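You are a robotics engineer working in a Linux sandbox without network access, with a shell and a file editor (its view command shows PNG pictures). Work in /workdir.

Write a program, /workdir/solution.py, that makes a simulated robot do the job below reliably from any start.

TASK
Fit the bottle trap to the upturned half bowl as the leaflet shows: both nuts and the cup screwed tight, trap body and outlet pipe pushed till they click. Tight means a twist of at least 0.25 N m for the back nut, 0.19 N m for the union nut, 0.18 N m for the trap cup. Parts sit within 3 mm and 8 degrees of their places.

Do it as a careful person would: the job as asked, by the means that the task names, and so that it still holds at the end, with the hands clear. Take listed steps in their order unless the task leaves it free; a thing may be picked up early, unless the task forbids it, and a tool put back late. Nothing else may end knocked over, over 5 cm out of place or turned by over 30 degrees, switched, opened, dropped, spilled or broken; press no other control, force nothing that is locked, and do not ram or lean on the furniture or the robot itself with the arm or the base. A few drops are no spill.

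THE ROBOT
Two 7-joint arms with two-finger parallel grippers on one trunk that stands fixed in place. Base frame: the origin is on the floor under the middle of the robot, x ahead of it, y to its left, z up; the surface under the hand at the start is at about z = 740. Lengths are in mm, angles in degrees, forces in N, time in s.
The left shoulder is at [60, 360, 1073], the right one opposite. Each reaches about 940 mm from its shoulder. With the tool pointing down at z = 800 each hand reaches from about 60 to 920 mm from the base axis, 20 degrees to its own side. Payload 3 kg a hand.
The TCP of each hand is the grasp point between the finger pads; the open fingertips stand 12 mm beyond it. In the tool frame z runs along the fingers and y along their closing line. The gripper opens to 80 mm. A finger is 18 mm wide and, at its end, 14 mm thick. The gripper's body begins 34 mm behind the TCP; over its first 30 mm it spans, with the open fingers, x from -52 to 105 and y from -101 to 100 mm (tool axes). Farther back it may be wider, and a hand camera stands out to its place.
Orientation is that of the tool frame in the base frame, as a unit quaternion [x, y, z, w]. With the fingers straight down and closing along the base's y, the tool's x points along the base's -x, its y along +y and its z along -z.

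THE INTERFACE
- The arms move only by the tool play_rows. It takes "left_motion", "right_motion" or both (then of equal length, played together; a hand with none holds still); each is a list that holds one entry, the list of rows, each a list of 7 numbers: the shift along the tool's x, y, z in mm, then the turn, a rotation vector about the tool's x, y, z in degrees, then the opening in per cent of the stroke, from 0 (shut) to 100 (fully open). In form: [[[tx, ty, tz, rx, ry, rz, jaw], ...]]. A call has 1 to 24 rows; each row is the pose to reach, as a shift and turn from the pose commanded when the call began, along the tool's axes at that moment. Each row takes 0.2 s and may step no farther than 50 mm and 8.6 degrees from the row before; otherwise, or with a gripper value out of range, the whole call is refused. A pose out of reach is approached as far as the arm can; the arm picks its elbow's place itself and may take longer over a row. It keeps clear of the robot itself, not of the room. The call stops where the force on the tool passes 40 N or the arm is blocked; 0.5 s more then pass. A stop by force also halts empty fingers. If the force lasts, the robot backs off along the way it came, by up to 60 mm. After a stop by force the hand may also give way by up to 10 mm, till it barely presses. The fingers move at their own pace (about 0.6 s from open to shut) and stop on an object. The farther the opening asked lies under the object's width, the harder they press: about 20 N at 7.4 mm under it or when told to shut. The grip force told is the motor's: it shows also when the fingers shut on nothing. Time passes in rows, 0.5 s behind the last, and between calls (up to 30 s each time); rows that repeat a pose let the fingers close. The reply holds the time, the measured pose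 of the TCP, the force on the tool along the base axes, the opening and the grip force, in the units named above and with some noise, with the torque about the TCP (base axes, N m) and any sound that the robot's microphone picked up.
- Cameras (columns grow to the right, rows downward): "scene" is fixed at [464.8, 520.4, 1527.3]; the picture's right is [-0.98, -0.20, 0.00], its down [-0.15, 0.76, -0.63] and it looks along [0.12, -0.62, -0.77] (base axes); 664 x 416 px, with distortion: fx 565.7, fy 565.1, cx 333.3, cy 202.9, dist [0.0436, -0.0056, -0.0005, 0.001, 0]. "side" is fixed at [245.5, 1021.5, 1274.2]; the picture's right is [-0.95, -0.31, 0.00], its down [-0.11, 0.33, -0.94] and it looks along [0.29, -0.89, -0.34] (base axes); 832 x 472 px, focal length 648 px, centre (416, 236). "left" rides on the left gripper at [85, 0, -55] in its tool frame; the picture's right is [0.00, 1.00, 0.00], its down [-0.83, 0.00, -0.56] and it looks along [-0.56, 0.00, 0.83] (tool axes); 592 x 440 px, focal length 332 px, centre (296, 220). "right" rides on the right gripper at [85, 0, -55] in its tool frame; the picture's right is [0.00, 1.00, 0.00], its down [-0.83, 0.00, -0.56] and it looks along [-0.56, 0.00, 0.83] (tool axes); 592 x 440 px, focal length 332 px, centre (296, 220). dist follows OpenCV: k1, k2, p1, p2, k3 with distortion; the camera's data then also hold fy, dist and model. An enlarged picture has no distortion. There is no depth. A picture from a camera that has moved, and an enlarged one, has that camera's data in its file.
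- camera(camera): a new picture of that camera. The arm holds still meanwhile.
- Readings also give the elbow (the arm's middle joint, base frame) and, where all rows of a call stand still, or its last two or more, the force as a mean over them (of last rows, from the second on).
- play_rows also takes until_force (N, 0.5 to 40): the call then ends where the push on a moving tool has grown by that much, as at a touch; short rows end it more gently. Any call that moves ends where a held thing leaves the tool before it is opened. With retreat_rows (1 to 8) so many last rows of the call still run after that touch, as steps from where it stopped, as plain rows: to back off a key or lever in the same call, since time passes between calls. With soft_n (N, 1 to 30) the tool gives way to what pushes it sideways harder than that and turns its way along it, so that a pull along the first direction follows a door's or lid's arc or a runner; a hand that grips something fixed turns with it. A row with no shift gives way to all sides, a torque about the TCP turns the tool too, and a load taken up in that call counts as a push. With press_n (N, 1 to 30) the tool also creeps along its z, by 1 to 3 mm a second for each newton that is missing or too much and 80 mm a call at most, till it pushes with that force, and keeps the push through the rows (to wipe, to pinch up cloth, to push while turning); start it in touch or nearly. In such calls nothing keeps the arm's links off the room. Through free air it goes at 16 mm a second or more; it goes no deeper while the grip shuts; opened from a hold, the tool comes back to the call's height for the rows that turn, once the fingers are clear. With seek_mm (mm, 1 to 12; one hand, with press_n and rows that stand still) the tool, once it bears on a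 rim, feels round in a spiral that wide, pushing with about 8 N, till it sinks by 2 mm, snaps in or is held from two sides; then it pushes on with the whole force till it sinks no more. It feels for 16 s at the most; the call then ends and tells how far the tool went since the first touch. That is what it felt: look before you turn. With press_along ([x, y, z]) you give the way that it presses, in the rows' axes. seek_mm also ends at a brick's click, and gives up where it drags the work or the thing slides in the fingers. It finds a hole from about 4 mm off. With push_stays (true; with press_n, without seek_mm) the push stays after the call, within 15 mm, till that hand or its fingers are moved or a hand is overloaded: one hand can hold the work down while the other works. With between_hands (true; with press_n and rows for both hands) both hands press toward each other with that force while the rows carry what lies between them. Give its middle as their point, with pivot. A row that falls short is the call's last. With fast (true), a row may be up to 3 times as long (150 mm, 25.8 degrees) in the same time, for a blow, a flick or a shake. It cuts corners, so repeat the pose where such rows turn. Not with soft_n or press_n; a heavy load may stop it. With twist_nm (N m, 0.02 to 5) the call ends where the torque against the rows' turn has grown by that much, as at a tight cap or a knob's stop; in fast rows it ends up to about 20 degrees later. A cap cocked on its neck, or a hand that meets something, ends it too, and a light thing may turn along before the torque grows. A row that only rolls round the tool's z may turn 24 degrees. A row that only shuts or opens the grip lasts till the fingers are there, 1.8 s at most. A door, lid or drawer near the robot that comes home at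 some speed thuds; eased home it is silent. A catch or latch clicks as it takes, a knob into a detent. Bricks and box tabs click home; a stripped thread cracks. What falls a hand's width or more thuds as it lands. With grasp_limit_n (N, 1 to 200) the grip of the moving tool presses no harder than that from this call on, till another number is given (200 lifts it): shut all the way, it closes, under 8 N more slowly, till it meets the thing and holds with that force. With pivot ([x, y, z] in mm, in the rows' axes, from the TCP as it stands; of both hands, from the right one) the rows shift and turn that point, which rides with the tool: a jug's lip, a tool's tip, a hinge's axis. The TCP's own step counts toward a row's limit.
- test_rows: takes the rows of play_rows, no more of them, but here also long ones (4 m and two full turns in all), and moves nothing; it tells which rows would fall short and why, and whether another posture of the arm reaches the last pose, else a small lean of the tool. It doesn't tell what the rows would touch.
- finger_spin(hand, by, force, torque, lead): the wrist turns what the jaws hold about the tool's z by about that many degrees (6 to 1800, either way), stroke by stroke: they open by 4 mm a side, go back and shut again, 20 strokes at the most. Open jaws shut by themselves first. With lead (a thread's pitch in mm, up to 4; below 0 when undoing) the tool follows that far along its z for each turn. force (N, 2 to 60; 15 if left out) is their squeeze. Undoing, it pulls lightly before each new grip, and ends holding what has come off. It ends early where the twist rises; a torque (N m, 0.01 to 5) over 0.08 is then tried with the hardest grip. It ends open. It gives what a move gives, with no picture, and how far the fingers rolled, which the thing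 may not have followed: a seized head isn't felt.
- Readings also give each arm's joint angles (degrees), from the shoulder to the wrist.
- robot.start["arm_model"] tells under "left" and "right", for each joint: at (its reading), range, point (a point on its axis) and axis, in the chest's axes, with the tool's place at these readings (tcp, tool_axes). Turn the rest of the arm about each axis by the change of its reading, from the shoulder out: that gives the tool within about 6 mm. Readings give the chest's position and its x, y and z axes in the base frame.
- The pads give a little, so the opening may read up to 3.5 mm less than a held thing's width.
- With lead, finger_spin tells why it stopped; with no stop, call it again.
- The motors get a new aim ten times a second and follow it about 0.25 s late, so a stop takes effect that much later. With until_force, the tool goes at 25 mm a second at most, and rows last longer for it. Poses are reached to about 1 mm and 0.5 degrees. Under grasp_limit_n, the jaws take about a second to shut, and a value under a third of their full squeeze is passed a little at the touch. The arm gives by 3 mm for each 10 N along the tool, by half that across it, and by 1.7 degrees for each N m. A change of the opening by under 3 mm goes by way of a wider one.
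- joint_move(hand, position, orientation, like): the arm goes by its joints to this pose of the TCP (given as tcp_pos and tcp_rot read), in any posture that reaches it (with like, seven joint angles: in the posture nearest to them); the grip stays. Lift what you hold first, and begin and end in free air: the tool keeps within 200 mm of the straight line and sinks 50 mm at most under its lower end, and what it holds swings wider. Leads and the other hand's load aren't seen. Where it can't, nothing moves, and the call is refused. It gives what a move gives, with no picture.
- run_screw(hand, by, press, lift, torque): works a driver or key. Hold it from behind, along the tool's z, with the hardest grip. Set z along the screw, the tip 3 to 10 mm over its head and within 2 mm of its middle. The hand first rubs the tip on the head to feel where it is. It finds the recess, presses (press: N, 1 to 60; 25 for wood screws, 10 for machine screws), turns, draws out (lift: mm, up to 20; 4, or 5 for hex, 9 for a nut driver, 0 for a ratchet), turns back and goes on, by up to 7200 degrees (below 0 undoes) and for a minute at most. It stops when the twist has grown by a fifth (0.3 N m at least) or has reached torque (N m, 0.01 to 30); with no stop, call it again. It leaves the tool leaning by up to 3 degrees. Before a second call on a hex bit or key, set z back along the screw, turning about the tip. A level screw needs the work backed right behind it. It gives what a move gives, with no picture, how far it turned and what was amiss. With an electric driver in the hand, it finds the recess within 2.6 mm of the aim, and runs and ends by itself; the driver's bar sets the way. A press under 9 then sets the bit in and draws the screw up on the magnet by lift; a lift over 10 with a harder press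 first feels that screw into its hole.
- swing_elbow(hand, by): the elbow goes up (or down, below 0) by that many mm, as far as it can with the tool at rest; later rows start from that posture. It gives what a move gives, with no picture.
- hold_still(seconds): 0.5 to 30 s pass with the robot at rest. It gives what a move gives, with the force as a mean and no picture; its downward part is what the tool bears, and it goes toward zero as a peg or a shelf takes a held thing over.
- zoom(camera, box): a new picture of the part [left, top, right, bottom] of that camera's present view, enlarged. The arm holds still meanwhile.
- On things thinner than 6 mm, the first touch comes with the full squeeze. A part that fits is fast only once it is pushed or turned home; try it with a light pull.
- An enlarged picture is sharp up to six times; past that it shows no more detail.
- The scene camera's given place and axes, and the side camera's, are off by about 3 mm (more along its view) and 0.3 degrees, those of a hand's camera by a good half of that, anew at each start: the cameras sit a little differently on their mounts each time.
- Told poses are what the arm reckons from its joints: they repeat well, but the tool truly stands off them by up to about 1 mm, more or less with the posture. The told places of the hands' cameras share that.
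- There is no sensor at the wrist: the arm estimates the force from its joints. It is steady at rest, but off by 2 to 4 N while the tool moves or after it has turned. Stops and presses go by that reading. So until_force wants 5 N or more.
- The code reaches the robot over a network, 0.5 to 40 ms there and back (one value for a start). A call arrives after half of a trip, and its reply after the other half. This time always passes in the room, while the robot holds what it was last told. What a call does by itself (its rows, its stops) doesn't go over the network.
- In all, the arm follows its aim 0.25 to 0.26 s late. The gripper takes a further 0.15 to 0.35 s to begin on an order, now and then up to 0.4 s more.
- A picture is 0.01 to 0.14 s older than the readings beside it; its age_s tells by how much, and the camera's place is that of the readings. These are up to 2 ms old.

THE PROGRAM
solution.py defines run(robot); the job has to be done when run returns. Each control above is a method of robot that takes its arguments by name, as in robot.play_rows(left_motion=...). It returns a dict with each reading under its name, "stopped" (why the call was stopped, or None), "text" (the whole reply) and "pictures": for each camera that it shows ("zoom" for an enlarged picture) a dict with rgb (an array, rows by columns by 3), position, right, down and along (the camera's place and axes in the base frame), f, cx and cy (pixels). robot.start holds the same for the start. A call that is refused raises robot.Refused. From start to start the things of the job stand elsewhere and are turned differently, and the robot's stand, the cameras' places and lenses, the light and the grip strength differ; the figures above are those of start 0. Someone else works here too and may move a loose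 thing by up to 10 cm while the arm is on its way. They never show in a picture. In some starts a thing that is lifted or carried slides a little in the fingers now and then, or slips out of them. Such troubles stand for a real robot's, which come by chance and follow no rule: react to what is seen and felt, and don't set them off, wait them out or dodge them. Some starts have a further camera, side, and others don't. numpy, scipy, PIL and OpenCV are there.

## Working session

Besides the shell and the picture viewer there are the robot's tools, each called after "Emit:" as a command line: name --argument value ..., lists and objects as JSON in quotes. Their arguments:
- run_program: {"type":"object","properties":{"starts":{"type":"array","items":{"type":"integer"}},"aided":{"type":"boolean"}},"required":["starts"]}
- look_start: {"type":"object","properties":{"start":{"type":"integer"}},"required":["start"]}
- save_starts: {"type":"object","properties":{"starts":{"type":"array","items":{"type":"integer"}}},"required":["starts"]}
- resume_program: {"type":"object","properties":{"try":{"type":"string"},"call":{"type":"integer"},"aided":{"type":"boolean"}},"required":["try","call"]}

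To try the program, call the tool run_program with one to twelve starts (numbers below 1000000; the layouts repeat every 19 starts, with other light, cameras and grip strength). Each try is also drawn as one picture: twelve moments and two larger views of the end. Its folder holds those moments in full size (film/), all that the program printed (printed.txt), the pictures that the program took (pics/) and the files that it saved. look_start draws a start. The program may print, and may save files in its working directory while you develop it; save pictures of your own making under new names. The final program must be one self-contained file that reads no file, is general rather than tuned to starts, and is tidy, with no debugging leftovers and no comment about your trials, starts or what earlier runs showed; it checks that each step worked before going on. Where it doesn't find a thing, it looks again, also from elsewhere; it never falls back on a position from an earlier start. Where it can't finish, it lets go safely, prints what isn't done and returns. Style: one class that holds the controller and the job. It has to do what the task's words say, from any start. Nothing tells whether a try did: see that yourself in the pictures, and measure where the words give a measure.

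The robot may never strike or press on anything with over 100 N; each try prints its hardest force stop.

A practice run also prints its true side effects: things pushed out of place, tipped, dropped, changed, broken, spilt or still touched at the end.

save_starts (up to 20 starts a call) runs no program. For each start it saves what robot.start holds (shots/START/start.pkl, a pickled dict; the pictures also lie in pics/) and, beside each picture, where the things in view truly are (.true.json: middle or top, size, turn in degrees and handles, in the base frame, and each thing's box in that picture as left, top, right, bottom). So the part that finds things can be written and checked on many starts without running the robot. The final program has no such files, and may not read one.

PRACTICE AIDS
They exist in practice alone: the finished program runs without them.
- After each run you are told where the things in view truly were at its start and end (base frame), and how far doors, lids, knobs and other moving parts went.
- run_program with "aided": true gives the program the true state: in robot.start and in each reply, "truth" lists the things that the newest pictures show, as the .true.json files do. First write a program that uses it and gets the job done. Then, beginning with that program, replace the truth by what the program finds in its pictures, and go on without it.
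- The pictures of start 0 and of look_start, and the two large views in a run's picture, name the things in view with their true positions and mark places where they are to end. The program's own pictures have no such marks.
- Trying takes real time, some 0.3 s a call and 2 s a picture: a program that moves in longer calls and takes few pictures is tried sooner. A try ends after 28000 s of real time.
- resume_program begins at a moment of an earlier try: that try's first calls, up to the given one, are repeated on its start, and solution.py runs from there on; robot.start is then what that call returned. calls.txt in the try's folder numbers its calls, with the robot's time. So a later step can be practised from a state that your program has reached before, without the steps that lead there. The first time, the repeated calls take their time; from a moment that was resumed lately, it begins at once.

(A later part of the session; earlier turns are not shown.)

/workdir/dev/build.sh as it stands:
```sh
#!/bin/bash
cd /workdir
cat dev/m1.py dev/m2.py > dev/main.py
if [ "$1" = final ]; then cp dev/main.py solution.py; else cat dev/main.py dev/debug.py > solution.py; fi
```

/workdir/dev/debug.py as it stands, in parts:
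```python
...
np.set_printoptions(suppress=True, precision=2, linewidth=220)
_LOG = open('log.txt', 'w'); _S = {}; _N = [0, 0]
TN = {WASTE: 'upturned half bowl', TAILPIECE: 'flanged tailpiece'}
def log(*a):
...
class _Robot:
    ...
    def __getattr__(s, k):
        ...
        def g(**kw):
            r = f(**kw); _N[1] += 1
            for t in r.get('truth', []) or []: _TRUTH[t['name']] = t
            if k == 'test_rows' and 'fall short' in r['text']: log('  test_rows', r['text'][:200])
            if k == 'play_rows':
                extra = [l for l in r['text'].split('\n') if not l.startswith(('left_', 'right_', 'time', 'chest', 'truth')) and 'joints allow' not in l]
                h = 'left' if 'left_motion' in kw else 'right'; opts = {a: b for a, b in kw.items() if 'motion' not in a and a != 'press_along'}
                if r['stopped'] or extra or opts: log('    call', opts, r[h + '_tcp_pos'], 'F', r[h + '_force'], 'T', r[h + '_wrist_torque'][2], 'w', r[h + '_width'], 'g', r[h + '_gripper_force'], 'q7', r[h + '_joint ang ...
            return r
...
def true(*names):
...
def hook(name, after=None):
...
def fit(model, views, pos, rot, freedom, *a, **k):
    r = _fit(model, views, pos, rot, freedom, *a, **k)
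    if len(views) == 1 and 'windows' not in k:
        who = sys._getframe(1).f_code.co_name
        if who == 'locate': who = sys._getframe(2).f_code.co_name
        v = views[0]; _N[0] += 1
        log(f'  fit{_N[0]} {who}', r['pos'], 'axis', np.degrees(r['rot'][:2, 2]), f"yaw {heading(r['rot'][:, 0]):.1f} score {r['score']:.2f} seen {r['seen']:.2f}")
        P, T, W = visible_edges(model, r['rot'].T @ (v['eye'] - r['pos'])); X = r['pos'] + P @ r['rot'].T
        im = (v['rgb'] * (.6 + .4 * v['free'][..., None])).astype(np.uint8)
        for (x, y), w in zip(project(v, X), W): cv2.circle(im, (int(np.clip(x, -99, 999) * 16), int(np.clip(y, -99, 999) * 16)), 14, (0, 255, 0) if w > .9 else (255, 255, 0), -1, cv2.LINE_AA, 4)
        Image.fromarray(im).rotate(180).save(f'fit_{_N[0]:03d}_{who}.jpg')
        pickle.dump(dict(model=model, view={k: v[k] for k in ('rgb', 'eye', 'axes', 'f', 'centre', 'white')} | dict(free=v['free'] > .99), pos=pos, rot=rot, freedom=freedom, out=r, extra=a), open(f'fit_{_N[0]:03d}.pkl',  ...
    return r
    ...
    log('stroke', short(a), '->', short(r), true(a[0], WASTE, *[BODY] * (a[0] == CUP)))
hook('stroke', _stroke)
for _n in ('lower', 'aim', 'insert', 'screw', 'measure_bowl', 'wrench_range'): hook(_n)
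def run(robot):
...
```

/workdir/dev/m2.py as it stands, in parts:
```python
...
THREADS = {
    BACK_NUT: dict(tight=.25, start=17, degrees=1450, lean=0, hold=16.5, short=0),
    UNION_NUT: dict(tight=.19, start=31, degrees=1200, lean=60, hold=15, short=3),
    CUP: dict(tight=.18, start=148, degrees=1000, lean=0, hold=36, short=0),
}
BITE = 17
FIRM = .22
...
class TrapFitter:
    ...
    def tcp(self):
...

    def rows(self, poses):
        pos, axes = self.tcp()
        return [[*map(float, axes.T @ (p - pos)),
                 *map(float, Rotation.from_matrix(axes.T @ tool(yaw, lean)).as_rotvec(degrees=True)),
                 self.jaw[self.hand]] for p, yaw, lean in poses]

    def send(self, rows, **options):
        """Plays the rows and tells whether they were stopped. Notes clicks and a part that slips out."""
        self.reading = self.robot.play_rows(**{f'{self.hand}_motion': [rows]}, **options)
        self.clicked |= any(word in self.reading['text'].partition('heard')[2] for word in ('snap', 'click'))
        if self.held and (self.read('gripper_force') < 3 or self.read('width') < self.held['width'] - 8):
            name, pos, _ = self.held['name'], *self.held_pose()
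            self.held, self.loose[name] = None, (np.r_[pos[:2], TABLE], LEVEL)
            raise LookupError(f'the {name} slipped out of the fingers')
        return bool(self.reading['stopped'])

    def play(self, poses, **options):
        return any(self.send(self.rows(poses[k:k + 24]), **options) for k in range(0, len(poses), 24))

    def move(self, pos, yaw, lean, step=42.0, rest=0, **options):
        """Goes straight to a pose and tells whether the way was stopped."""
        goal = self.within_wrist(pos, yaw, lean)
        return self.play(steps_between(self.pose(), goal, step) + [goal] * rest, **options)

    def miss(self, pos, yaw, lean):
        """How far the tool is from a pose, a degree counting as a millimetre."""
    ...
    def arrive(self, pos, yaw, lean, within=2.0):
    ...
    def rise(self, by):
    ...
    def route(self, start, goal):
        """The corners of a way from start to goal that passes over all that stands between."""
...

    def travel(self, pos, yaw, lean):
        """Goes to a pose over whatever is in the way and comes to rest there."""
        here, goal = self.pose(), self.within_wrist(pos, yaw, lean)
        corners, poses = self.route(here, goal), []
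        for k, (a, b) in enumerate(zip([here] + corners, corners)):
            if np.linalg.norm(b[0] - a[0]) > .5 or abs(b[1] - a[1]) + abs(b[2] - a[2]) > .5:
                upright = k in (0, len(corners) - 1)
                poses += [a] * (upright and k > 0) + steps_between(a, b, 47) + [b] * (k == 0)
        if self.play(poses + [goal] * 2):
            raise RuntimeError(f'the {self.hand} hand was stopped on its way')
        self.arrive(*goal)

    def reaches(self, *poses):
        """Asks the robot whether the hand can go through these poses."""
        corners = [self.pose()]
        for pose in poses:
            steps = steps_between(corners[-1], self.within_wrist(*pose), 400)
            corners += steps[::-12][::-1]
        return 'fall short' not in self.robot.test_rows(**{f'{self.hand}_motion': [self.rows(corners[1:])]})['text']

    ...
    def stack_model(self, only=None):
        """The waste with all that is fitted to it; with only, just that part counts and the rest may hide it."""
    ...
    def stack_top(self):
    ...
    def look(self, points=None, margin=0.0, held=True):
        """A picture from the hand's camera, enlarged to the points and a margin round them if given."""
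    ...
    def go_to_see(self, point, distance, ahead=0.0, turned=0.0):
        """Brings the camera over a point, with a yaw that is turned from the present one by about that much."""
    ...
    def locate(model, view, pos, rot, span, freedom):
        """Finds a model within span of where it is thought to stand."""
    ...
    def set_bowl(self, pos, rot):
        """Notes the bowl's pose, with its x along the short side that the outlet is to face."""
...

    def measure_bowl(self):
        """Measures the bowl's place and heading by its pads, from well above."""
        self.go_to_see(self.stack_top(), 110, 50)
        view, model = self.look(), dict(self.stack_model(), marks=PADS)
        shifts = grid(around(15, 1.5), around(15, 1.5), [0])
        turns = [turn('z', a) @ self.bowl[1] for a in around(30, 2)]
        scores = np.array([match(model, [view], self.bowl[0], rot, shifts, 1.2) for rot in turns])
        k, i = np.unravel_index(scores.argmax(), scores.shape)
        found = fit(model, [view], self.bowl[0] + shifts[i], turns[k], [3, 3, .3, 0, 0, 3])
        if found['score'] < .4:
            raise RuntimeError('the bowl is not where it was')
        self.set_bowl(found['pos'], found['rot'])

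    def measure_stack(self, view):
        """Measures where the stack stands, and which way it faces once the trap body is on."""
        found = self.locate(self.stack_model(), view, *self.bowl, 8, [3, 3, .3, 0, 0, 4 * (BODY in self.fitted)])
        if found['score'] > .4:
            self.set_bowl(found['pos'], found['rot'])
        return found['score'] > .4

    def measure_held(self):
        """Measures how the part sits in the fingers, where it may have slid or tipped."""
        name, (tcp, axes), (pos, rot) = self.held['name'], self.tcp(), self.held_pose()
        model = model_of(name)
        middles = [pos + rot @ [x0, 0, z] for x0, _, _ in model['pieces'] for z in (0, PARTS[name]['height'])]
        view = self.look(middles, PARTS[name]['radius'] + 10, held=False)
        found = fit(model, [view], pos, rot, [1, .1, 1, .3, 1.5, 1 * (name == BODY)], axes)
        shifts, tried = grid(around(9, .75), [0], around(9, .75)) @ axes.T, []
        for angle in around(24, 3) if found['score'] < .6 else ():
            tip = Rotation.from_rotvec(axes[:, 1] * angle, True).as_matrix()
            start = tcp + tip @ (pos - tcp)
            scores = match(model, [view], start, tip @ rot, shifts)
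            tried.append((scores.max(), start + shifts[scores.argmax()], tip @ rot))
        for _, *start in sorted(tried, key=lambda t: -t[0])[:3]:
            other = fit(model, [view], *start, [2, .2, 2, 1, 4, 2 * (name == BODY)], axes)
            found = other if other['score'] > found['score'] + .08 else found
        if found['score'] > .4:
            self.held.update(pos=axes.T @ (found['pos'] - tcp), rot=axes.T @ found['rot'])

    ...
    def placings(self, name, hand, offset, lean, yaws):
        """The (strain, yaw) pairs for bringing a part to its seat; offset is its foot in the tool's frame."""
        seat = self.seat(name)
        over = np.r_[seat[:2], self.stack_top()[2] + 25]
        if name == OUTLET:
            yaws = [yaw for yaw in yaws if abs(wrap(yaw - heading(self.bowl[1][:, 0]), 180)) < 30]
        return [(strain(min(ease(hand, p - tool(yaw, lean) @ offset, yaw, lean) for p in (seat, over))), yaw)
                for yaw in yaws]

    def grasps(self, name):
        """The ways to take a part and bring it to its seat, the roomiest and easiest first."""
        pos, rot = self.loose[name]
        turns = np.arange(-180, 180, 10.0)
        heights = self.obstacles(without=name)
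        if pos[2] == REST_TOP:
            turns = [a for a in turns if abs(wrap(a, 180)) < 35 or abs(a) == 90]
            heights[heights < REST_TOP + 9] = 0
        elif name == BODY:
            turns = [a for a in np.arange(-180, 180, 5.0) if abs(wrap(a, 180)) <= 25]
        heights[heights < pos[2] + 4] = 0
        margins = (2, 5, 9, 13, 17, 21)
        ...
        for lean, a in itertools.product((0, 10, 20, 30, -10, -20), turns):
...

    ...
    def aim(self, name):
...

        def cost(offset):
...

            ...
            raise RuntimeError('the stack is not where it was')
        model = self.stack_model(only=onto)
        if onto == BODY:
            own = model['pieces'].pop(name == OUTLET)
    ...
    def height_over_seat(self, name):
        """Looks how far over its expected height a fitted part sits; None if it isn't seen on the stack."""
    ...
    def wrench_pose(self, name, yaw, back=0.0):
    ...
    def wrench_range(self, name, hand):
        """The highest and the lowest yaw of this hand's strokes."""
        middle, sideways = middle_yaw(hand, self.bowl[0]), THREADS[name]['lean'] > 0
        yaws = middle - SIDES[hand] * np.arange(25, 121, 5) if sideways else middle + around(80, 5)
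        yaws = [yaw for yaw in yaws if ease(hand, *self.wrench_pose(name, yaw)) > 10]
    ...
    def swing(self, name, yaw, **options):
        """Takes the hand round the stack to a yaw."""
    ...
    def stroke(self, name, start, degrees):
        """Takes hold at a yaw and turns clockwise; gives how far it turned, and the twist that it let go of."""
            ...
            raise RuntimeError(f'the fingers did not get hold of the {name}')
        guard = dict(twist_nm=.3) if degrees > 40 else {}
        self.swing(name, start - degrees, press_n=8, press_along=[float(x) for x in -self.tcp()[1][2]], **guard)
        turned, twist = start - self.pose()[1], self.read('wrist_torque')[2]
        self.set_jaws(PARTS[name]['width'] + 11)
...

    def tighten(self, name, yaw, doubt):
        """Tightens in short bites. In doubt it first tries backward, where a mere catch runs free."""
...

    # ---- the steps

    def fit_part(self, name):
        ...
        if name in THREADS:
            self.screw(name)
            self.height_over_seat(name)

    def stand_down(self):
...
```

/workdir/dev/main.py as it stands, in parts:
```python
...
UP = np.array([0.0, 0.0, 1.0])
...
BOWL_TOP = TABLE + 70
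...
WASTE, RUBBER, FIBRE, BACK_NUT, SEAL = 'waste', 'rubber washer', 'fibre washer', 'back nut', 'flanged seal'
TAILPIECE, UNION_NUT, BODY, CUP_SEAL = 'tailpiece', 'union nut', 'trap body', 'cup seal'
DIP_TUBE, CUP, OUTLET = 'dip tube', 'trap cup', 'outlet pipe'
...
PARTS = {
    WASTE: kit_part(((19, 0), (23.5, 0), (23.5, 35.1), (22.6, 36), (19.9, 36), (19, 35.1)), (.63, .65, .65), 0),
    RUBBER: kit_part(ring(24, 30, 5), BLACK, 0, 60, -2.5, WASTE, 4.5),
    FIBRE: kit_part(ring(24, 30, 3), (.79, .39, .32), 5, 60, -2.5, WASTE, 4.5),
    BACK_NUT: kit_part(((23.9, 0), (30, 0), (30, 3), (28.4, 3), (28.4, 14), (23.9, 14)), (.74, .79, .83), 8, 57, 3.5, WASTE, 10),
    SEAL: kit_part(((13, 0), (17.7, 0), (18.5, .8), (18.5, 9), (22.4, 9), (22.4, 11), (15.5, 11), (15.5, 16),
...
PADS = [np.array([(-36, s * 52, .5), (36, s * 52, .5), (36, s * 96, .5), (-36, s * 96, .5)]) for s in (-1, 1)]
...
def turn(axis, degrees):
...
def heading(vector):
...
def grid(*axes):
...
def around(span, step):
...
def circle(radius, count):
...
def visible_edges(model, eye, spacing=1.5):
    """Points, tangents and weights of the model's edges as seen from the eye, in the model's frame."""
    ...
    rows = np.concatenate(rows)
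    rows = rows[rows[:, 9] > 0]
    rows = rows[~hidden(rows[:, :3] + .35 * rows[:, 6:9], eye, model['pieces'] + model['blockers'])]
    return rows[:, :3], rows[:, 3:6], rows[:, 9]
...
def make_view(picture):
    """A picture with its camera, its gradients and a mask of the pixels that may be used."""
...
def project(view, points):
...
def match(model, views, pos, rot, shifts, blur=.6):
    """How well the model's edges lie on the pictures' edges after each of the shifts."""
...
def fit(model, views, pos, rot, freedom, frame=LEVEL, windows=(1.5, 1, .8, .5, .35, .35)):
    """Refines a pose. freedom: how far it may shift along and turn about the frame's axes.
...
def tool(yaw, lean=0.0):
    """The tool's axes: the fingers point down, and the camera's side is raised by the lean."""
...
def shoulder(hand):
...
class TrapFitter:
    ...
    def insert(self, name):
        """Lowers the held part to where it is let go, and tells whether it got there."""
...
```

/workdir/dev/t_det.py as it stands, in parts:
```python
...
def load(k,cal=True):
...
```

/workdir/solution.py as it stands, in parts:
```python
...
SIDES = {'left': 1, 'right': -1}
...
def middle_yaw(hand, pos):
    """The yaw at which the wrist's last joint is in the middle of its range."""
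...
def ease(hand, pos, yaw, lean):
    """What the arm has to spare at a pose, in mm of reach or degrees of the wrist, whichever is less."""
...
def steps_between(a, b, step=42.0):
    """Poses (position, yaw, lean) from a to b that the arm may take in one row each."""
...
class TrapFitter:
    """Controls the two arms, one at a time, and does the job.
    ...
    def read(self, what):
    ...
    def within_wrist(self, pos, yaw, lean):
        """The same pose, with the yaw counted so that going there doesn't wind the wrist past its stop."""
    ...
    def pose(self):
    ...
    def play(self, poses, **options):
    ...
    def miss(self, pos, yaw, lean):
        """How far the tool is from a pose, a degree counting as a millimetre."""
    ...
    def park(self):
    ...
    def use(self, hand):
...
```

View /tmp/m.png

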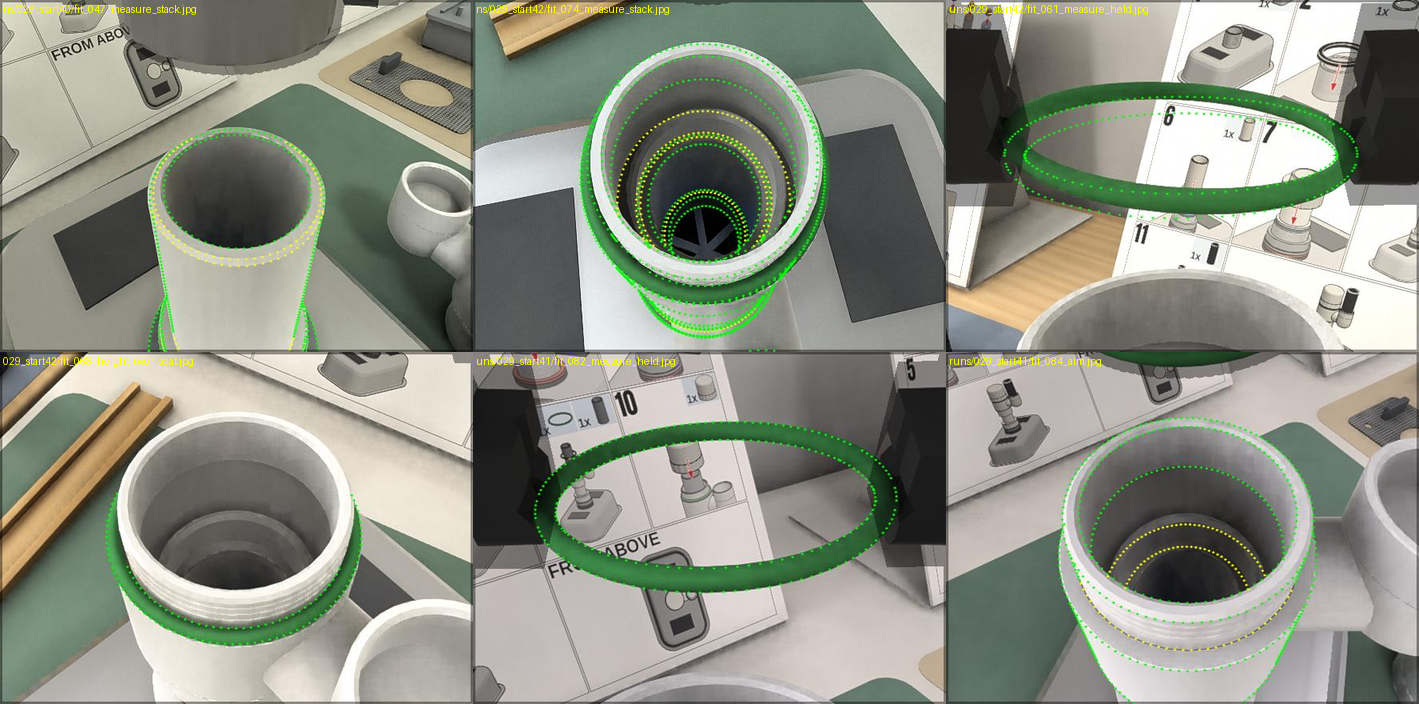

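```bash
cd /workdir && python - <<'EOF'
s = open('dev/debug.py').read()
s = s.replace("            if k == 'test_rows' and", """            if k in ('play_rows', 'joint_move', 'swing_elbow'):
                h = kw.get('hand') or ('left' if 'left_motion' in kw else 'right')
                print(_N[1], k, h, *r[h + '_tcp_pos'], *r[h + '_tcp_rot'], *r[h + '_joint angles'], *r[h + '_elbow'], file=_Q, flush=True)
            if k == 'test_rows' and""")
s = s.replace("_LOG = open('log.txt', 'w');", "_LOG = open('log.txt', 'w'); _Q = open('joints.txt', 'w');")
open('dev/debug.py', 'w').write(s)
EOF
cat > dev/exp2.py <<'EOF'

def run(robot):
    s = TrapFitter(_Robot(robot)); _S['s'] = s
    rng = np.random.default_rng(1)
    for hand in SIDES:
        s.use(hand)
        for k in range(36):
            while True:
                pos = np.array([rng.uniform(400, 850), SIDES[hand] * rng.uniform(-130, 330), rng.uniform(900, 1060)])
                yaw, lean = middle_yaw(hand, pos) + rng.uniform(-130, 130), rng.choice([0, 0, 10, -10, 20, -20])
                if ease(hand, pos, yaw, lean) > 15: break
            try:
                goal = s.within_wrist(pos, yaw, lean)
                s.play(steps_between(s.pose(), goal) + [goal])
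            except Exception as e: log('!!', e)
            log(hand, pos, '%.0f %.0f' % (yaw, lean), 'q', s.read('joint angles'), 'miss %.1f' % s.miss(pos, yaw, lean))
        s.park()
        log(hand, 'park', s.read('joint angles'))
EOF
dev/build.sh; cat dev/exp2.py >> solution.py
```

```text
(no output)
```

Emit:
run_program --starts '[44]'

```text
start 44: the program ran to its end; ended at 307 s after 94 calls; force stops 0; side effects: none; picture: runs/030_start44/film.png
truly, at the start (base frame, mm): upturned half bowl middle [681.0, -23.0, 793.0], turned -87.0 degrees; rubber washer middle [634.0, 203.0, 751.0], turned -88.0 degrees; fibre washer middle [724.0, 205.0, 750.0], turned -88.0 degrees; flanged seal middle [499.0, -7.0, 748.0], turned 176.0 degrees; flanged tailpiece middle [781.0, -158.0, 771.0], turned -3.0 degrees; dip tube middle [572.0, 113.0, 774.0], turned -105.0 degrees; cup seal middle [814.0, 208.0, 751.0], turned -88.0 degrees; back nut middle [543.0, 189.0, 747.0], turned -74.0 degrees; union nut middle [866.0, -279.0, 751.0], turned -114.0 degrees; trap body middle [676.0, -212.0, 777.0], turned -80.0 degrees; trap cup middle [526.0, -267.0, 764.0], turned -129.0 degrees; outlet pipe middle [492.0, -145.0, 777.0], turned 156.0 degrees; blue filter cartridge middle [645.0, 312.0, 782.0], turned -90.0 degrees; fine filter middle [507.0, -355.0, 769.0], turned -90.0 degrees; sump seal middle [605.0, -355.0, 751.0], turned -90.0 degrees; outlet elbow middle [620.0, 393.0, 763.0], turned -90.0 degrees
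truly, at the end (base frame, mm): upturned half bowl middle [681.0, -23.0, 793.0], turned -87.0 degrees; rubber washer middle [634.0, 203.0, 751.0], turned -88.0 degrees; fibre washer middle [724.0, 205.0, 750.0], turned -88.0 degrees; flanged seal middle [499.0, -7.0, 748.0], turned 176.0 degrees; flanged tailpiece middle [781.0, -158.0, 771.0], turned -3.0 degrees; dip tube middle [572.0, 113.0, 774.0], turned -105.0 degrees; cup seal middle [814.0, 208.0, 751.0], turned -88.0 degrees; back nut middle [543.0, 189.0, 747.0], turned -74.0 degrees; union nut middle [866.0, -279.0, 751.0], turned -114.0 degrees; trap body middle [676.0, -212.0, 777.0], turned -80.0 degrees; trap cup middle [526.0, -267.0, 764.0], turned -129.0 degrees; outlet pipe middle [492.0, -145.0, 777.0], turned 156.0 degrees; spray arm middle [510.0, -555.0, 750.0], turned -90.0 degrees; fine filter middle [507.0, -355.0, 769.0], turned -90.0 degrees; orange nozzle middle [587.0, -525.0, 749.0], turned -90.0 degrees; blue nozzle middle [587.0, -465.0, 747.0], turned -90.0 degrees
```

```bash
cd /workdir && python - <<'EOF'
import numpy as np
rows=[l.split() for l in open('runs/030_start44/joints.txt')]
for h,sy in (('left',360),('right',-360)):
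    print(h)
    for r in [r for r in rows if r[2]==h][::2]:
        v=np.array(r[3:],float); p=v[:3]; q=v[7:14]; e=v[14:]
        az=np.degrees(np.arctan2(p[1]-sy,p[0]-60))
        print(' r%4.0f az%4.0f z%5.0f q'%(np.hypot(p[0]-60,p[1]-sy),az,p[2]),' '.join('%4.0f'%x for x in q),' elb',' '.join('%4.0f'%x for x in e))
EOF
grep -c "out of reach" runs/030_start44/log.txt; grep -v "miss 0\|miss 1" runs/030_start44/log.txt | cut -c1-220
```

```text
left
 r 573 az  -5 z  923 q    5   16   -0  122    0   43   71  elb  223  345 1356
 r 381 az -22 z  986 q   10  -22   16  155   -6   48  -83  elb   10  346 1395
 r 568 az -41 z 1021 q   10    7   34  120  -17   54  -89  elb  156  297 1379
 r 634 az -12 z  997 q    8   19    4  104   -1   57   64  elb  238  328 1345
 r 435 az -35 z  973 q   19  -15   17  154    1   32 -158  elb   46  339 1399
 r 756 az -17 z  942 q   25   41   -9   79   -2   53   46  elb  310  259 1257
 r 624 az -24 z 1020 q   -6   23   32   98   -6   70 -133  elb  251  335 1337
 r 659 az -11 z  930 q    7   38    2   81    9   78   28  elb  319  327 1269
 r 661 az -33 z  901 q   13   27   20  117  -15   18    2  elb  262  285 1318
 r 704 az  -4 z  925 q  -18   36   24   95   -8   46  -47  elb  303  404 1287
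 r 536 az -18 z  946 q   -4    9   23  127   -5   46    4  elb  187  337 1373
 r 689 az -40 z 1002 q    9   34   38   89  -23   65  -63  elb  279  272 1299
 r 704 az -14 z  920 q   -8   40   28   88  -21   58  -65  elb  321  358 1269
 r 740 az -26 z  971 q   -6   46   40   78   -9   61  -78  elb  336  338 1247
 r 601 az  -4 z 1024 q   -9   12   14  110   -3   58   33  elb  205  363 1365
 r 472 az -29 z  948 q    0   -1   27  139   11   46 -122  elb  129  323 1390
 r 566 az -15 z  946 q   -2   21   17  107   -4   69    9  elb  249  340 1338
 r 410 az  -7 z  964 q   -3  -13    7  150   17   46 -113  elb   68  350 1399
 r 456 az -13 z  963 q  -18   -6   28  142   17   47   64  elb  110  335 1395
 r 644 az -15 z  984 q  -24   29   46  102  -24   59  -80  elb  269  390 1322
 r 435 az -37 z 1056 q   -6  -21   37  138   25   64 -121  elb   12  305 1391
 r 735 az -23 z  934 q    6   48   23   70   -9   70   63  elb  340  299 1229
 r 625 az -11 z 1001 q  -25   20   35  109   11   53  -90  elb  234  390 1348
 r 555 az -44 z  990 q    2   16   50  116  -34   66  -49  elb  195  291 1362
 r 314 az  31 z 1100 q  -39  -45    7  154    5   71  -36  elb  -62  247 1354
right
 r 313 az -31 z 1100 q   -8  -48  -19  154  -15   73  -17  elb -123 -362 1344
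 r 487 az  16 z  940 q   24   -0   -6  142  -33   35   96  elb  137 -334 1389
 r 538 az  49 z 1008 q   33    1   14  129   12   47  -74  elb  120 -298 1388
 r 569 az  29 z  956 q   17   12   13  122   -8   46  -88  elb  191 -300 1366
 r 779 az   9 z 1007 q   10   44    0   65   -9   65 -130  elb  333 -310 1245
 r 713 az  31 z  941 q   31   32    1   96   -3   43   12  elb  262 -237 1298
 r 561 az  18 z  926 q   20   14   -2  124    1   42  -16  elb  206 -310 1361
 r 814 az  25 z  904 q   22   56    9   62  -29   54 -113  elb  339 -231 1185
 r 506 az  38 z  955 q   39   -0   -0  140  -11   33 -133  elb  124 -309 1389
 r 402 az  18 z  989 q   24  -13   -7  145   -0   58    7  elb   70 -366 1399
 r 478 az  35 z  915 q   38    3   -4  142   18   35  -95  elb  140 -305 1385
 r 585 az  16 z  952 q   25   17  -10  114    5   54   12  elb  219 -302 1352
 r 645 az  24 z  967 q   13   21   10  107    7   48  -71  elb  242 -303 1338
 r 609 az  44 z 1058 q   47   11   -3  106    1   63   84  elb  160 -259 1367
 r 547 az  44 z  994 q   26    5   18  125   -4   50  -93  elb  143 -290 1381
 r 584 az  38 z 1031 q   18   13   16  107   16   69 -120  elb  196 -292 1362
 r 571 az  41 z  980 q   39   10    3  120   -1   49  -50  elb  163 -273 1370
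 r 548 az  22 z  979 q   39    8  -20  122   16   54   63  elb  173 -306 1375
 r 699 az  27 z 1008 q   37   30  -13   85    7   65   28  elb  254 -237 1305
 r 654 az  27 z  920 q   12   25   16  111  -15   35 -155  elb  258 -296 1325
 r 722 az  31 z  916 q   33   40   -2   83    1   57  -40  elb  285 -218 1262
 r 758 az  21 z  945 q   28   46  -10   68    8   66    7  elb  318 -239 1232
0
[50 159.6] left park [-39.1 -45.    7.3 153.9   5.3  71.1 -35.9]
[82 269.0] right [ 762.86 -252.38  928.45] 87 0 q [ 14.2  37.5  -6.9  85.4   4.7  57.4 -80.7] miss 2.2
[94 307.3] right park [  3.8 -51.  -28.5 152.6 -22.2  76.1  -9.4]
```

```bash
cd /workdir && cat > dev/kin.py <<'EOF'
import pickle, sys, numpy as np
sys.path.insert(0, '/workdir/dev')
from main import *
S = pickle.load(open('/workdir/shots/0/start.pkl','rb'))
def fk(h, q):
    m = S['arm_model'][h]; R, t = np.eye(3), np.zeros(3); pts=[]; axs=[]
    for p, a, q0, qi in zip(m['point'], m['axis'], m['at'], q):
        p, a = np.array(p), np.array(a); pts.append(R@p+t); axs.append(R@a)
        r = Rotation.from_rotvec(a*(qi-q0), True).as_matrix(); t = t + R@(p - r@p); R = R@r
    return R@np.array(m['tcp'])+t+[0,0,1073], R@np.array(m['tool_axes']).T, np.array(pts)+[0,0,1073], np.array(axs)
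def ik(h, q, pos, rot, n=30, pull=0):
    q = np.array(q, float); rng = np.array(S['arm_model'][h]['range'])
    for _ in range(n):
        p, R, pts, axs = fk(h, q)
        e = np.r_[(pos-p)/300, Rotation.from_matrix(rot@R.T).as_rotvec()]
        J = np.vstack([np.cross(axs, p-pts).T/300, axs.T]); Ji = J.T@np.linalg.inv(J@J.T+1e-4*np.eye(6))
        u = (q-rng.mean(1))/(np.ptp(rng,axis=1)/2)
        q += np.clip(np.degrees(Ji@e),-20,20) - pull*(np.eye(7)-Ji@J)@(u**5)
    p, R, pts, _ = fk(h, q)
    return q, np.linalg.norm(p-pos), np.minimum(q-rng[:,0], rng[:,1]-q), pts
if __name__ == '__main__':
  for bowl in ([681,-23],[640,61],[602,-73]):
    for h in ('right',):
        az = heading(np.r_[bowl,0]-shoulder(h)); print(bowl, h, 'az', round(az))
        for sgn in (1,):
          q = [az*-SIDES[h], 20,0,100,0,80,0]
          for lean in (0,20,40,60): q = ik(h,q,np.r_[bowl,850.],tool(az+110,lean),pull=5)[0]
          q0=ik(h,q,np.r_[bowl,850.],tool(az+110,60),n=200,pull=20)[0]
          for seq in (range(110,181,10), range(100,29,-10)):
            q=q0
            for d in seq:
                q,e,m,pts = ik(h,q,np.r_[bowl,850.],tool(az+d,60))
                print('  ',d,' '.join('%4.0f'%x for x in q),'e %.0f margin %.0f j%d'%(e,m.min(),m.argmin()+1), 'elbow',pts[3].round(), 'wrist', pts[5].round(), 'ease %.0f'%ease(h,np.r_[bowl,850.],az+d,60))
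EOF
python dev/kin.py
```

```text
[681, -23] right az 28
   110   46   47   -9   92  -69   59  -50 e 0 margin 52 j2 elbow [ 266. -162. 1231.] wrist [ 524.   27. 1003.] ease 90
   120   47   43  -10   98  -78   50  -48 e 0 margin 56 j2 elbow [ 261. -170. 1247.] wrist [ 519.   -0. 1005.] ease 80
   130   47   41  -13  102  -89   41  -45 e 0 margin 58 j2 elbow [ 258. -178. 1258.] wrist [ 521.  -26. 1008.] ease 70
   140   46   40  -15  104 -102   33  -39 e 0 margin 59 j2 elbow [ 258. -184. 1264.] wrist [ 527.  -49. 1012.] ease 60
   150   46   39  -16  104 -118   26  -31 e 0 margin 46 j5 elbow [ 260. -189. 1267.] wrist [ 538.  -65. 1019.] ease 50
   160   43   39  -15  103 -138   22  -20 e 0 margin 26 j5 elbow [ 266. -198. 1268.] wrist [ 549.  -73. 1025.] ease 40
   170   37   39   -9  102 -159   20   -9 e 0 margin 5 j5 elbow [ 276. -213. 1269.] wrist [ 557.  -79. 1029.] ease 30
   180   29   38   -1  102 -180   20    1 e 0 margin -16 j5 elbow [ 288. -234. 1270.] wrist [ 562.  -87. 1030.] ease 20
   100   46   51   -7   84  -61   68  -51 e 0 margin 48 j2 elbow [ 272. -153. 1210.] wrist [ 533.   53. 1002.] ease 85
   90   46   56   -7   74  -54   78  -51 e 0 margin 43 j2 elbow [ 280. -144. 1182.] wrist [ 548.   78. 1001.] ease 53
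   80   46   63   -7   61  -47   89  -52 e 0 margin 36 j2 elbow [ 289. -138. 1144.] wrist [ 567.   99. 1001.] ease 22
   70   45   76   -8   37  -41  103  -54 e 0 margin 23 j2 elbow [ 299. -138. 1072.] wrist [588. 118. 998.] ease -10
   60   34  104  -45    9    1  131  -63 e 226 margin -5 j2 elbow [ 336. -247.  941.] wrist [648. -22. 861.] ease -39
   50   34  104  -29    9   -5  131  -34 e 231 margin -5 j2 elbow [ 323. -233.  927.] wrist [639. -12. 851.] ease -67
   40   34  104  -41    9   11  131  -58 e 230 margin -5 j2 elbow [ 334. -244.  937.] wrist [646. -20. 858.] ease -91
   30   31  104  -16    9  -10  131  -22 e 244 margin -5 j2 elbow [ 318. -230.  920.] wrist [645. -25. 846.] ease -111
[640, 61] right az 36
   110   53   48   -8   89  -69   60  -51 e 0 margin 51 j2 elbow [ 243. -136. 1224.] wrist [ 476.   89. 1002.] ease 90
   120   53   45   -9   95  -78   50  -49 e 0 margin 54 j2 elbow [ 240. -145. 1240.] wrist [ 475.   62. 1003.] ease 80
   130   53   42  -12   99  -89   41  -46 e 0 margin 57 j2 elbow [ 238. -153. 1252.] wrist [ 480.   36. 1006.] ease 70
   140   53   41  -14  101 -101   33  -41 e 0 margin 58 j2 elbow [ 239. -159. 1258.] wrist [ 490.   14. 1011.] ease 60
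   150   52   41  -15  102 -117   26  -33 e 0 margin 47 j5 elbow [ 242. -164. 1261.] wrist [ 5.030e+02 -1.000e+00  1.017e+03] ease 50
   160   49   40  -14  100 -136   21  -22 e 0 margin 28 j5 elbow [ 249. -172. 1262.] wrist [ 516.   -9. 1024.] ease 40
   170   43   40   -8   99 -158   19  -11 e 0 margin 6 j5 elbow [ 261. -186. 1263.] wrist [ 525.  -13. 1028.] ease 30
   180   35   40    1   99 -180   19   -1 e 0 margin -16 j5 elbow [ 276. -206. 1263.] wrist [ 531.  -20. 1030.] ease 20
   100   53   52   -6   81  -61   69  -52 e 0 margin 47 j2 elbow [ 248. -126. 1201.] wrist [ 483.  117. 1001.] ease 75
   90   53   58   -6   70  -54   79  -52 e 0 margin 41 j2 elbow [ 254. -117. 1171.] wrist [ 494.  143. 1000.] ease 44
   80   53   66   -6   55  -48   90  -53 e 0 margin 33 j2 elbow [ 262. -109. 1127.] wrist [510. 168. 999.] ease 12
   70   57   90  -46   17   -5  107  -64 e 8 margin 9 j2 elbow [ 281. -127. 1014.] wrist [514. 188. 986.] ease -19
   60   62   86  -40   28   -8  113  -60 e 53 margin 13 j2 elbow [ 258. -103. 1034.] wrist [499. 203. 984.] ease -49
   50   62   86  -56   28   17  113  -59 e 48 margin 13 j2 elbow [ 271. -112. 1051.] wrist [ 528.  184. 1022.] ease -77
   40   62   86  -46   28   14  113  -52 e 84 margin 13 j2 elbow [ 264. -107. 1041.] wrist [513. 194. 999.] ease -101
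   30   54   86   -9   28  -11  113  -24 e 168 margin 13 j2 elbow [ 258. -106. 1017.] wrist [496. 198. 944.] ease -121
[602, -73] right az 28
   110   47   34   -7  113  -75   59  -39 e 0 margin 61 j4 elbow [ 235. -187. 1288.] wrist [ 457.  -17. 1013.] ease 90
   120   47   32   -8  117  -86   52  -37 e 0 margin 57 j4 elbow [ 230. -197. 1299.] wrist [ 452.  -41. 1014.] ease 80
   130   46   30  -10  121  -98   45  -34 e 0 margin 53 j4 elbow [ 227. -205. 1307.] wrist [ 451.  -65. 1017.] ease 70
   140   46   28  -12  123 -112   39  -29 e 0 margin 51 j4 elbow [ 226. -213. 1313.] wrist [ 455.  -85. 1020.] ease 60
   150   44   28  -12  123 -127   34  -22 e 0 margin 37 j5 elbow [ 228. -220. 1316.] wrist [ 462. -101. 1024.] ease 50
   160   42   27  -12  124 -145   31  -14 e 0 margin 19 j5 elbow [ 231. -228. 1318.] wrist [ 470. -113. 1027.] ease 40
   170   38   27   -9  123 -163   30   -5 e 0 margin 1 j5 elbow [ 236. -237. 1319.] wrist [ 476. -122. 1029.] ease 30
   180   34   26   -6  124 -181   30    3 e 0 margin -17 j5 elbow [ 242. -248. 1320.] wrist [ 480. -132. 1030.] ease 20
   100   47   37   -6  107  -66   66  -40 e 0 margin 62 j2 elbow [ 242. -178. 1274.] wrist [ 468.    7. 1012.] ease 100
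   90   47   41   -5  100  -57   73  -40 e 0 margin 58 j2 elbow [ 250. -169. 1258.] wrist [ 484.   29. 1012.] ease 110
   80   46   45   -5   92  -50   81  -40 e 0 margin 54 j2 elbow [ 259. -161. 1238.] wrist [ 504.   48. 1012.] ease 110
   70   46   50   -5   84  -43   89  -39 e 0 margin 49 j2 elbow [ 270. -155. 1215.] wrist [ 528.   63. 1013.] ease 79
   60   45   55   -5   74  -36   97  -37 e 0 margin 44 j2 elbow [ 282. -151. 1189.] wrist [ 554.   73. 1014.] ease 50
   50   43   60   -6   63  -30  106  -35 e 0 margin 39 j2 elbow [ 296. -150. 1157.] wrist [ 583.   77. 1016.] ease 24
   40   41   68   -7   49  -24  116  -32 e 0 margin 31 j2 elbow [ 309. -154. 1117.] wrist [ 612.   76. 1018.] ease 0
   30   49   70  -28   45   -2  117  -33 e 30 margin 29 j2 elbow [ 299. -141. 1113.] wrist [ 618.   80. 1052.] ease -19
```

```bash
cd /workdir && python - <<'EOF'
s = open('dev/m1.py').read()
s = s.replace("    rows = rows[rows[:, 9] > 0]\n", "    rows = rows[(rows[:, 9] > 0) & (rows[:, 2] > model.get('above', -np.inf))]\n")
open('dev/m1.py', 'w').write(s)
s = open('dev/m2.py').read()
def rep(a, b, n=1):
    global s
    assert s.count(a) >= 1, a
    s = s.replace(a, b)
def between(a, b, new):
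    global s
    i = s.index(a); j = s.index(b, i)
    s = s[:i] + new + s[j:]
between("    def rows(self, poses):", "    def send(", '''    def rows(self, poses):
        (pos, axes), rows, last = self.tcp(), [], np.zeros(3)
        for p, yaw, lean in poses:
            spin = Rotation.from_matrix(axes.T @ tool(yaw, lean)).as_rotvec(degrees=True)
            last = min(spin, spin * (1 - 360 / max(np.linalg.norm(spin), 1)), key=lambda v: np.linalg.norm(v - last))
            rows.append([*map(float, axes.T @ (p - pos)), *map(float, last), self.jaw[self.hand]])
        return rows

''')
rep("""        return any(self.send(self.rows(poses[k:k + 24]), **options) for k in range(0, len(poses), 24))
""", """        for k in range(0, len(poses), 24):
            if k and self.miss(*poses[k - 1]) > 1:
                return self.play(steps_between(self.pose(), poses[k]) + poses[k + 1:], **options) if self.miss(*poses[k - 1]) < 8 else True
            if self.send(self.rows(poses[k:k + 24]), **options):
                return True
        return False
""")
between("    def play(self, poses", "    def move(self", '''    def play(self, poses, **options):
        """Goes through the poses and tells whether the way was stopped or proved out of reach."""
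        while not self.send(self.rows(poses[:24]), **options):
            if len(poses) <= 24 or self.miss(*poses[23]) > 8:
                return len(poses) > 24
            poses = steps_between(self.pose(), poses[24], 47) + poses[25:]
        return True

''')
between("    def travel(self", "    def reaches(", '''    def fly(self, pos, yaw, lean):
        """Goes to a pose over whatever is in the way and tells whether it got there."""
        here, goal = self.pose(), self.within_wrist(pos, yaw, lean)
        corners, poses = self.route(here, goal), []
        for k, (a, b) in enumerate(zip([here] + corners, corners)):
            if np.linalg.norm(b[0] - a[0]) > .5 or abs(b[1] - a[1]) + abs(b[2] - a[2]) > .5:
                upright = k in (0, len(corners) - 1)
                poses += [a] * (upright and k > 0) + steps_between(a, b, 47) + [b] * (k == 0)
        return not self.play(poses + [goal] * 2) and self.miss(*goal) < 8

    def unwind(self):
        """Goes high over the table and there brings the arm back to its plain posture, with the elbow up."""
        side, (_, yaw, lean) = SIDES[self.hand], self.pose()
        home = np.array([560.0, 240.0 * side, 1130.0])
        middle = middle_yaw(self.hand, home)
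        self.fly(home, middle + np.clip(yaw - middle, -100, 100), lean * bool(self.held))
        if self.read('tcp_pos')[2] < 1080:
            raise RuntimeError(f'the {self.hand} arm is stuck')
        like = [-side * heading(home - shoulder(self.hand)), 5, 0, 110, 0, 65, side * (self.pose()[1] - middle) - 45]
        self.reading = self.robot.joint_move(hand=self.hand, position=self.reading[f'{self.hand}_tcp_pos'],
                                             orientation=self.reading[f'{self.hand}_tcp_rot'], like=list(map(float, like)))

    def travel(self, pos, yaw, lean):
        """Goes to a pose and comes to rest there. The arm's posture drifts with use and is reset when need be."""
        if abs(self.read('joint angles')[2]) > 70 or not self.fly(pos, yaw, lean):
            self.unwind()
            if not self.fly(pos, yaw, lean):
                raise RuntimeError(f'the {self.hand} hand did not get to {np.round(pos)}')
        self.arrive(pos, yaw, lean)

''')
between("    def measure_bowl(self):", "    def measure_held(self):", '''    def measure_bowl(self):
        """Measures the bowl's place and heading by its pads; looks farther if it has been moved."""
        for distance, span, turned in ((110, 15, 0), (110, 15, 90), (200, 120, 0), (200, 120, 90)):
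            self.go_to_see(self.stack_top(), max(distance - (self.stack_top()[2] - 900) / 2, 90), 50, turned)
            view, model = self.look(), dict(pieces=[], blockers=self.stack_model()['pieces'], marks=PADS)
            shifts = grid(around(span, 2), around(span, 2), [0])
            turns = [turn('z', a) @ self.bowl[1] for a in around(45, 2.5)]
            scores = np.array([match(model, [view], self.bowl[0], rot, shifts, 1.5) for rot in turns])
            k, i = np.unravel_index(scores.argmax(), scores.shape)
            found = fit(model, [view], self.bowl[0] + shifts[i], turns[k], [3, 3, .3, 0, 0, 3], windows=(2.5, 1.5, 1, .6))
            if found['score'] > .55 and found['seen'] > .5:
                return self.set_bowl(found['pos'], found['rot'])
        raise RuntimeError('the bowl was not found again')

    def measure_stack(self, view):
        """Measures where the stack's top stands, and which way it faces once the trap body is on."""
        model = dict(self.stack_model(), above=self.stack_top()[2] - BOWL_TOP - 30)
        found = self.locate(model, view, *self.bowl, 8, [3, 3, .3, 0, 0, 4 * (BODY in self.fitted)])
        if found['score'] > .4:
            self.set_bowl(found['pos'], found['rot'])
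        return found['score'] > .4

''')
rep("        if name == OUTLET:\n            yaws = [yaw", "        if name in (CUP_SEAL, OUTLET):\n            yaws = [yaw")
rep("        model = self.stack_model(only=onto)\n        if onto", "        model = dict(self.stack_model(only=onto), above=mouth[2] - BOWL_TOP - 20)\n        if onto")
rep("np.arange(25, 121, 5) if sideways", "np.arange(25, 111, 5) if sideways")
between("        guard = dict(twist_nm", "        turned, twist = start", '''        options = dict(press_n=8, twist_nm=.4) if degrees > 25 else dict(press_n=11)
        self.swing(name, start - degrees, press_along=[float(x) for x in -self.tcp()[1][2]], **options)
''')
between("    def tighten(self", "    # ---- the steps", '''    def tighten(self, name, yaw, twist):
        """Goes on in short bites till the twist has clearly passed what is asked; gives up if it runs free."""
        twists = [twist]
        while sum(max(0, t - THREADS[name]['tight']) for t in twists) < .25:
            twists.append(self.stroke(name, yaw, BITE)[1])
            if len(twists) > 8 or (len(twists) > 2 and max(twists[-3:]) < FIRM):
                return False
        return True

    def screw(self, name):
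        """Runs a nut or the cup down its thread and tightens it."""
        thread, seat = THREADS[name], PARTS[name]['seat']
        hand = max(SIDES, key=lambda h: np.ptp(self.wrench_range(name, h)) + 15 * (h == self.hand))
        if hand != self.hand:
            self.use(hand)
            self.height_over_seat(name)
        first, last = self.wrench_range(name, hand)
        entry, back = (first + last) / 2, 70 * (thread['lean'] > 0)
        self.jaw[hand] = (PARTS[name]['width'] + 11) / .8
        if back:
            self.unwind()
            self.travel(self.wrench_pose(name, entry, back)[0] + 130 * UP, entry, 0)
        self.travel(*self.wrench_pose(name, entry, back))
        self.move(*self.wrench_pose(name, entry), step=15)
        total, tight = 0.0, False
        for _ in range(50):
            left = thread['degrees'] - total
            asked = np.clip(left - 15, BITE if left > -90 else 45, first - last)
            turned, twist = self.stroke(name, first, asked)
            total += turned * (twist < FIRM or asked > 25)
            self.fitted[name] = np.interp(total, [0, thread['degrees']], [thread['start'], seat])
            if twist < FIRM and (turned > asked - 5 or turned > 60):
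                continue
            if back or total < thread['degrees'] - 70:
                if -self.stroke(name, entry, -BITE)[1] < FIRM:
                    total += self.stroke(name, entry, -2 * BITE)[0] - BITE
                    continue
                twist = 0
            tight = self.tighten(name, first, twist)
            if tight:
                break
        self.swing(name, entry)
        self.move(*self.wrench_pose(name, entry, back), step=15)
        self.fitted[name] = seat
        self.rise(self.stack_top()[2] + 40 - self.read('tcp_pos')[2])
        if not tight:
            raise RuntimeError(f'the {name} did not come tight')

''')
rep("BITE = 17", "BITE = 11")
rep("""        if name == BODY:
            self.measure_bowl()
        lost""", "        lost")
rep("""            self.screw(name)
            self.height_over_seat(name)""", """            self.screw(name)
            self.measure_bowl()
            self.height_over_seat(name)""")
open('dev/m2.py', 'w').write(s)
s = open('dev/debug.py').read()
s = s.replace("'measure_bowl', 'wrench_range')", "'unwind')").replace("if len(views) == 1 and 'windows' not in k:", "if len(views) == 1 and sys._getframe(1).f_code.co_name != 'judge':")
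s = s.replace("hook('stroke', _stroke)", "hook('stroke', _stroke)\nhook('measure_bowl', lambda s, a, r: log('measure_bowl', s.bowl[0], round(heading(s.bowl[1][:, 0]), 1), true(WASTE, BODY)))")
open('dev/debug.py', 'w').write(s)
EOF
dev/build.sh; cat > dev/refit.py <<'EOF'
import pickle, sys, glob, numpy as np
sys.path.insert(0, '/workdir/dev')
from main import *
np.set_printoptions(suppress=True, precision=2, linewidth=200)
def load(f):
    d = pickle.load(open(f, 'rb')); v = d['view']
    view = make_view(dict(rgb=v['rgb'], right=v['axes'][:,0], down=v['axes'][:,1], along=v['axes'][:,2], position=v['eye'], f=v['f'], cx=v['centre'][0]+.5, cy=v['centre'][1]+.5))
    view['free'] = v['free'].astype(np.float32); view['white'] = v['white']; d['view'] = view
    return d
def draw(model, v, r, size=None):
    from PIL import Image
    P, T, W = visible_edges(model, r['rot'].T @ (v['eye'] - r['pos'])); X = r['pos'] + P @ r['rot'].T
    im = (v['rgb'] * (.6 + .4 * v['free'][..., None])).astype(np.uint8)
    for (x, y), w in zip(project(v, X), W): cv2.circle(im, (int(np.clip(x, -99, 999) * 16), int(np.clip(y, -99, 999) * 16)), 14, (255, 0, 255) if w > .9 else (255, 255, 0), -1, cv2.LINE_AA, 4)
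    return Image.fromarray(im).rotate(180)
EOF
python - <<'EOF'
import sys; sys.path.insert(0,'/workdir/dev')
from refit import *
for f, top in (('runs/029_start40/fit_047.pkl',100),('runs/029_start42/fit_074.pkl',151),('runs/029_start41/fit_083.pkl',151)):
    d=load(f)
    for ab in (-1e9, top-30, top-15):
        r=fit(dict(d['model'],above=ab),[d['view']],d['pos'],d['rot'],d['freedom']); print(f[-20:],ab,r['pos'],'%.2f %.2f'%(r['score'],r['seen']))
for f in ('runs/029_start41/fit_062.pkl','runs/029_start42/fit_053.pkl'):
    d=load(f); model=dict(pieces=[],blockers=d['model']['pieces'],marks=PADS); view=d['view']
    shifts = grid(around(15, 2), around(15, 2), [0]); turns=[turn('z',a-93) for a in around(60,2.5)]
    scores = np.array([match(model, [view], d['pos'], rot, shifts, 1.5) for rot in turns]); k,i=np.unravel_index(scores.argmax(), scores.shape)
    r=fit(model,[view],d['pos']+shifts[i],turns[k],[3,3,.3,0,0,3],windows=(2.5,1.5,1,.6)); print(r['pos'],heading(r['rot'][:,0]),r['score'],r['seen'], scores.max(1).round(2)[::3])
d=load('runs/029_start42/fit_061.pkl'); print(d['pos'], d['out']['pos'])
out=[]
for dy in (-3,-2,-1,0,1,2,3):
  for dx in (-4,-2,0,2,4):
    for dz in (-2,0,2):
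      ax=d['extra'][0]
      r=fit(d['model'],[d['view']],d['pos']+ax@[dx,dy,dz],d['rot'],[2,2,2,3,4,0],ax); out.append((r['score'],*(ax.T@(r['pos']-d['pos'])),*np.degrees(ax.T@(r['rot'][:,2]-d['rot'][:,2]))))
print(np.array(sorted(out)[::-1][:4]))
EOF
```

```text
_start40/fit_047.pkl -1000000000.0 [661.92 -15.41 810.14] 0.38 0.32
_start40/fit_047.pkl 70 [661.94 -15.44 810.1 ] 0.33 1.00
_start40/fit_047.pkl 85 [661.94 -15.48 810.08] 0.45 1.00
_start42/fit_074.pkl -1000000000.0 [620.77 -40.6  809.98] 0.33 0.87
_start42/fit_074.pkl 121 [621.41 -40.95 810.24] 0.57 0.72
_start42/fit_074.pkl 136 [621.57 -41.04 810.19] 0.63 0.75
_start41/fit_083.pkl -1000000000.0 [615.37 -14.26 809.99] 0.72 0.50
_start41/fit_083.pkl 121 [615.37 -14.26 809.99] 0.85 0.79
_start41/fit_083.pkl 136 [615.37 -14.26 809.99] 0.86 0.80
[615.45 -13.86 809.75] -142.95076814134706 1.0 0.5 [0.07 0.17 0.13 0.07 0.04 0.03 0.03 0.02 0.02 0.02 0.03 0.04 0.04 0.05 0.04 0.05 0.06]
[621.62 -40.89 810.51] -108.94300100983733 1.0 0.5 [0.02 0.02 0.03 0.03 0.05 0.11 0.18 0.09 0.04 0.03 0.02 0.02 0.03 0.03 0.03 0.06 0.05]
[644.07 -28.79 981.99] [643.97 -28.87 982.55]
[[ 0.99 -0.28 -0.03 -2.42  1.52 -3.12 -0.45]
 [ 0.98 -0.71 -0.19 -2.15  1.51 -3.27 -0.43]
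 [ 0.98 -0.71 -0.18 -2.15  1.51 -3.27 -0.43]
 [ 0.96 -0.37 -0.08 -2.3   1.64 -3.2  -0.48]]
```

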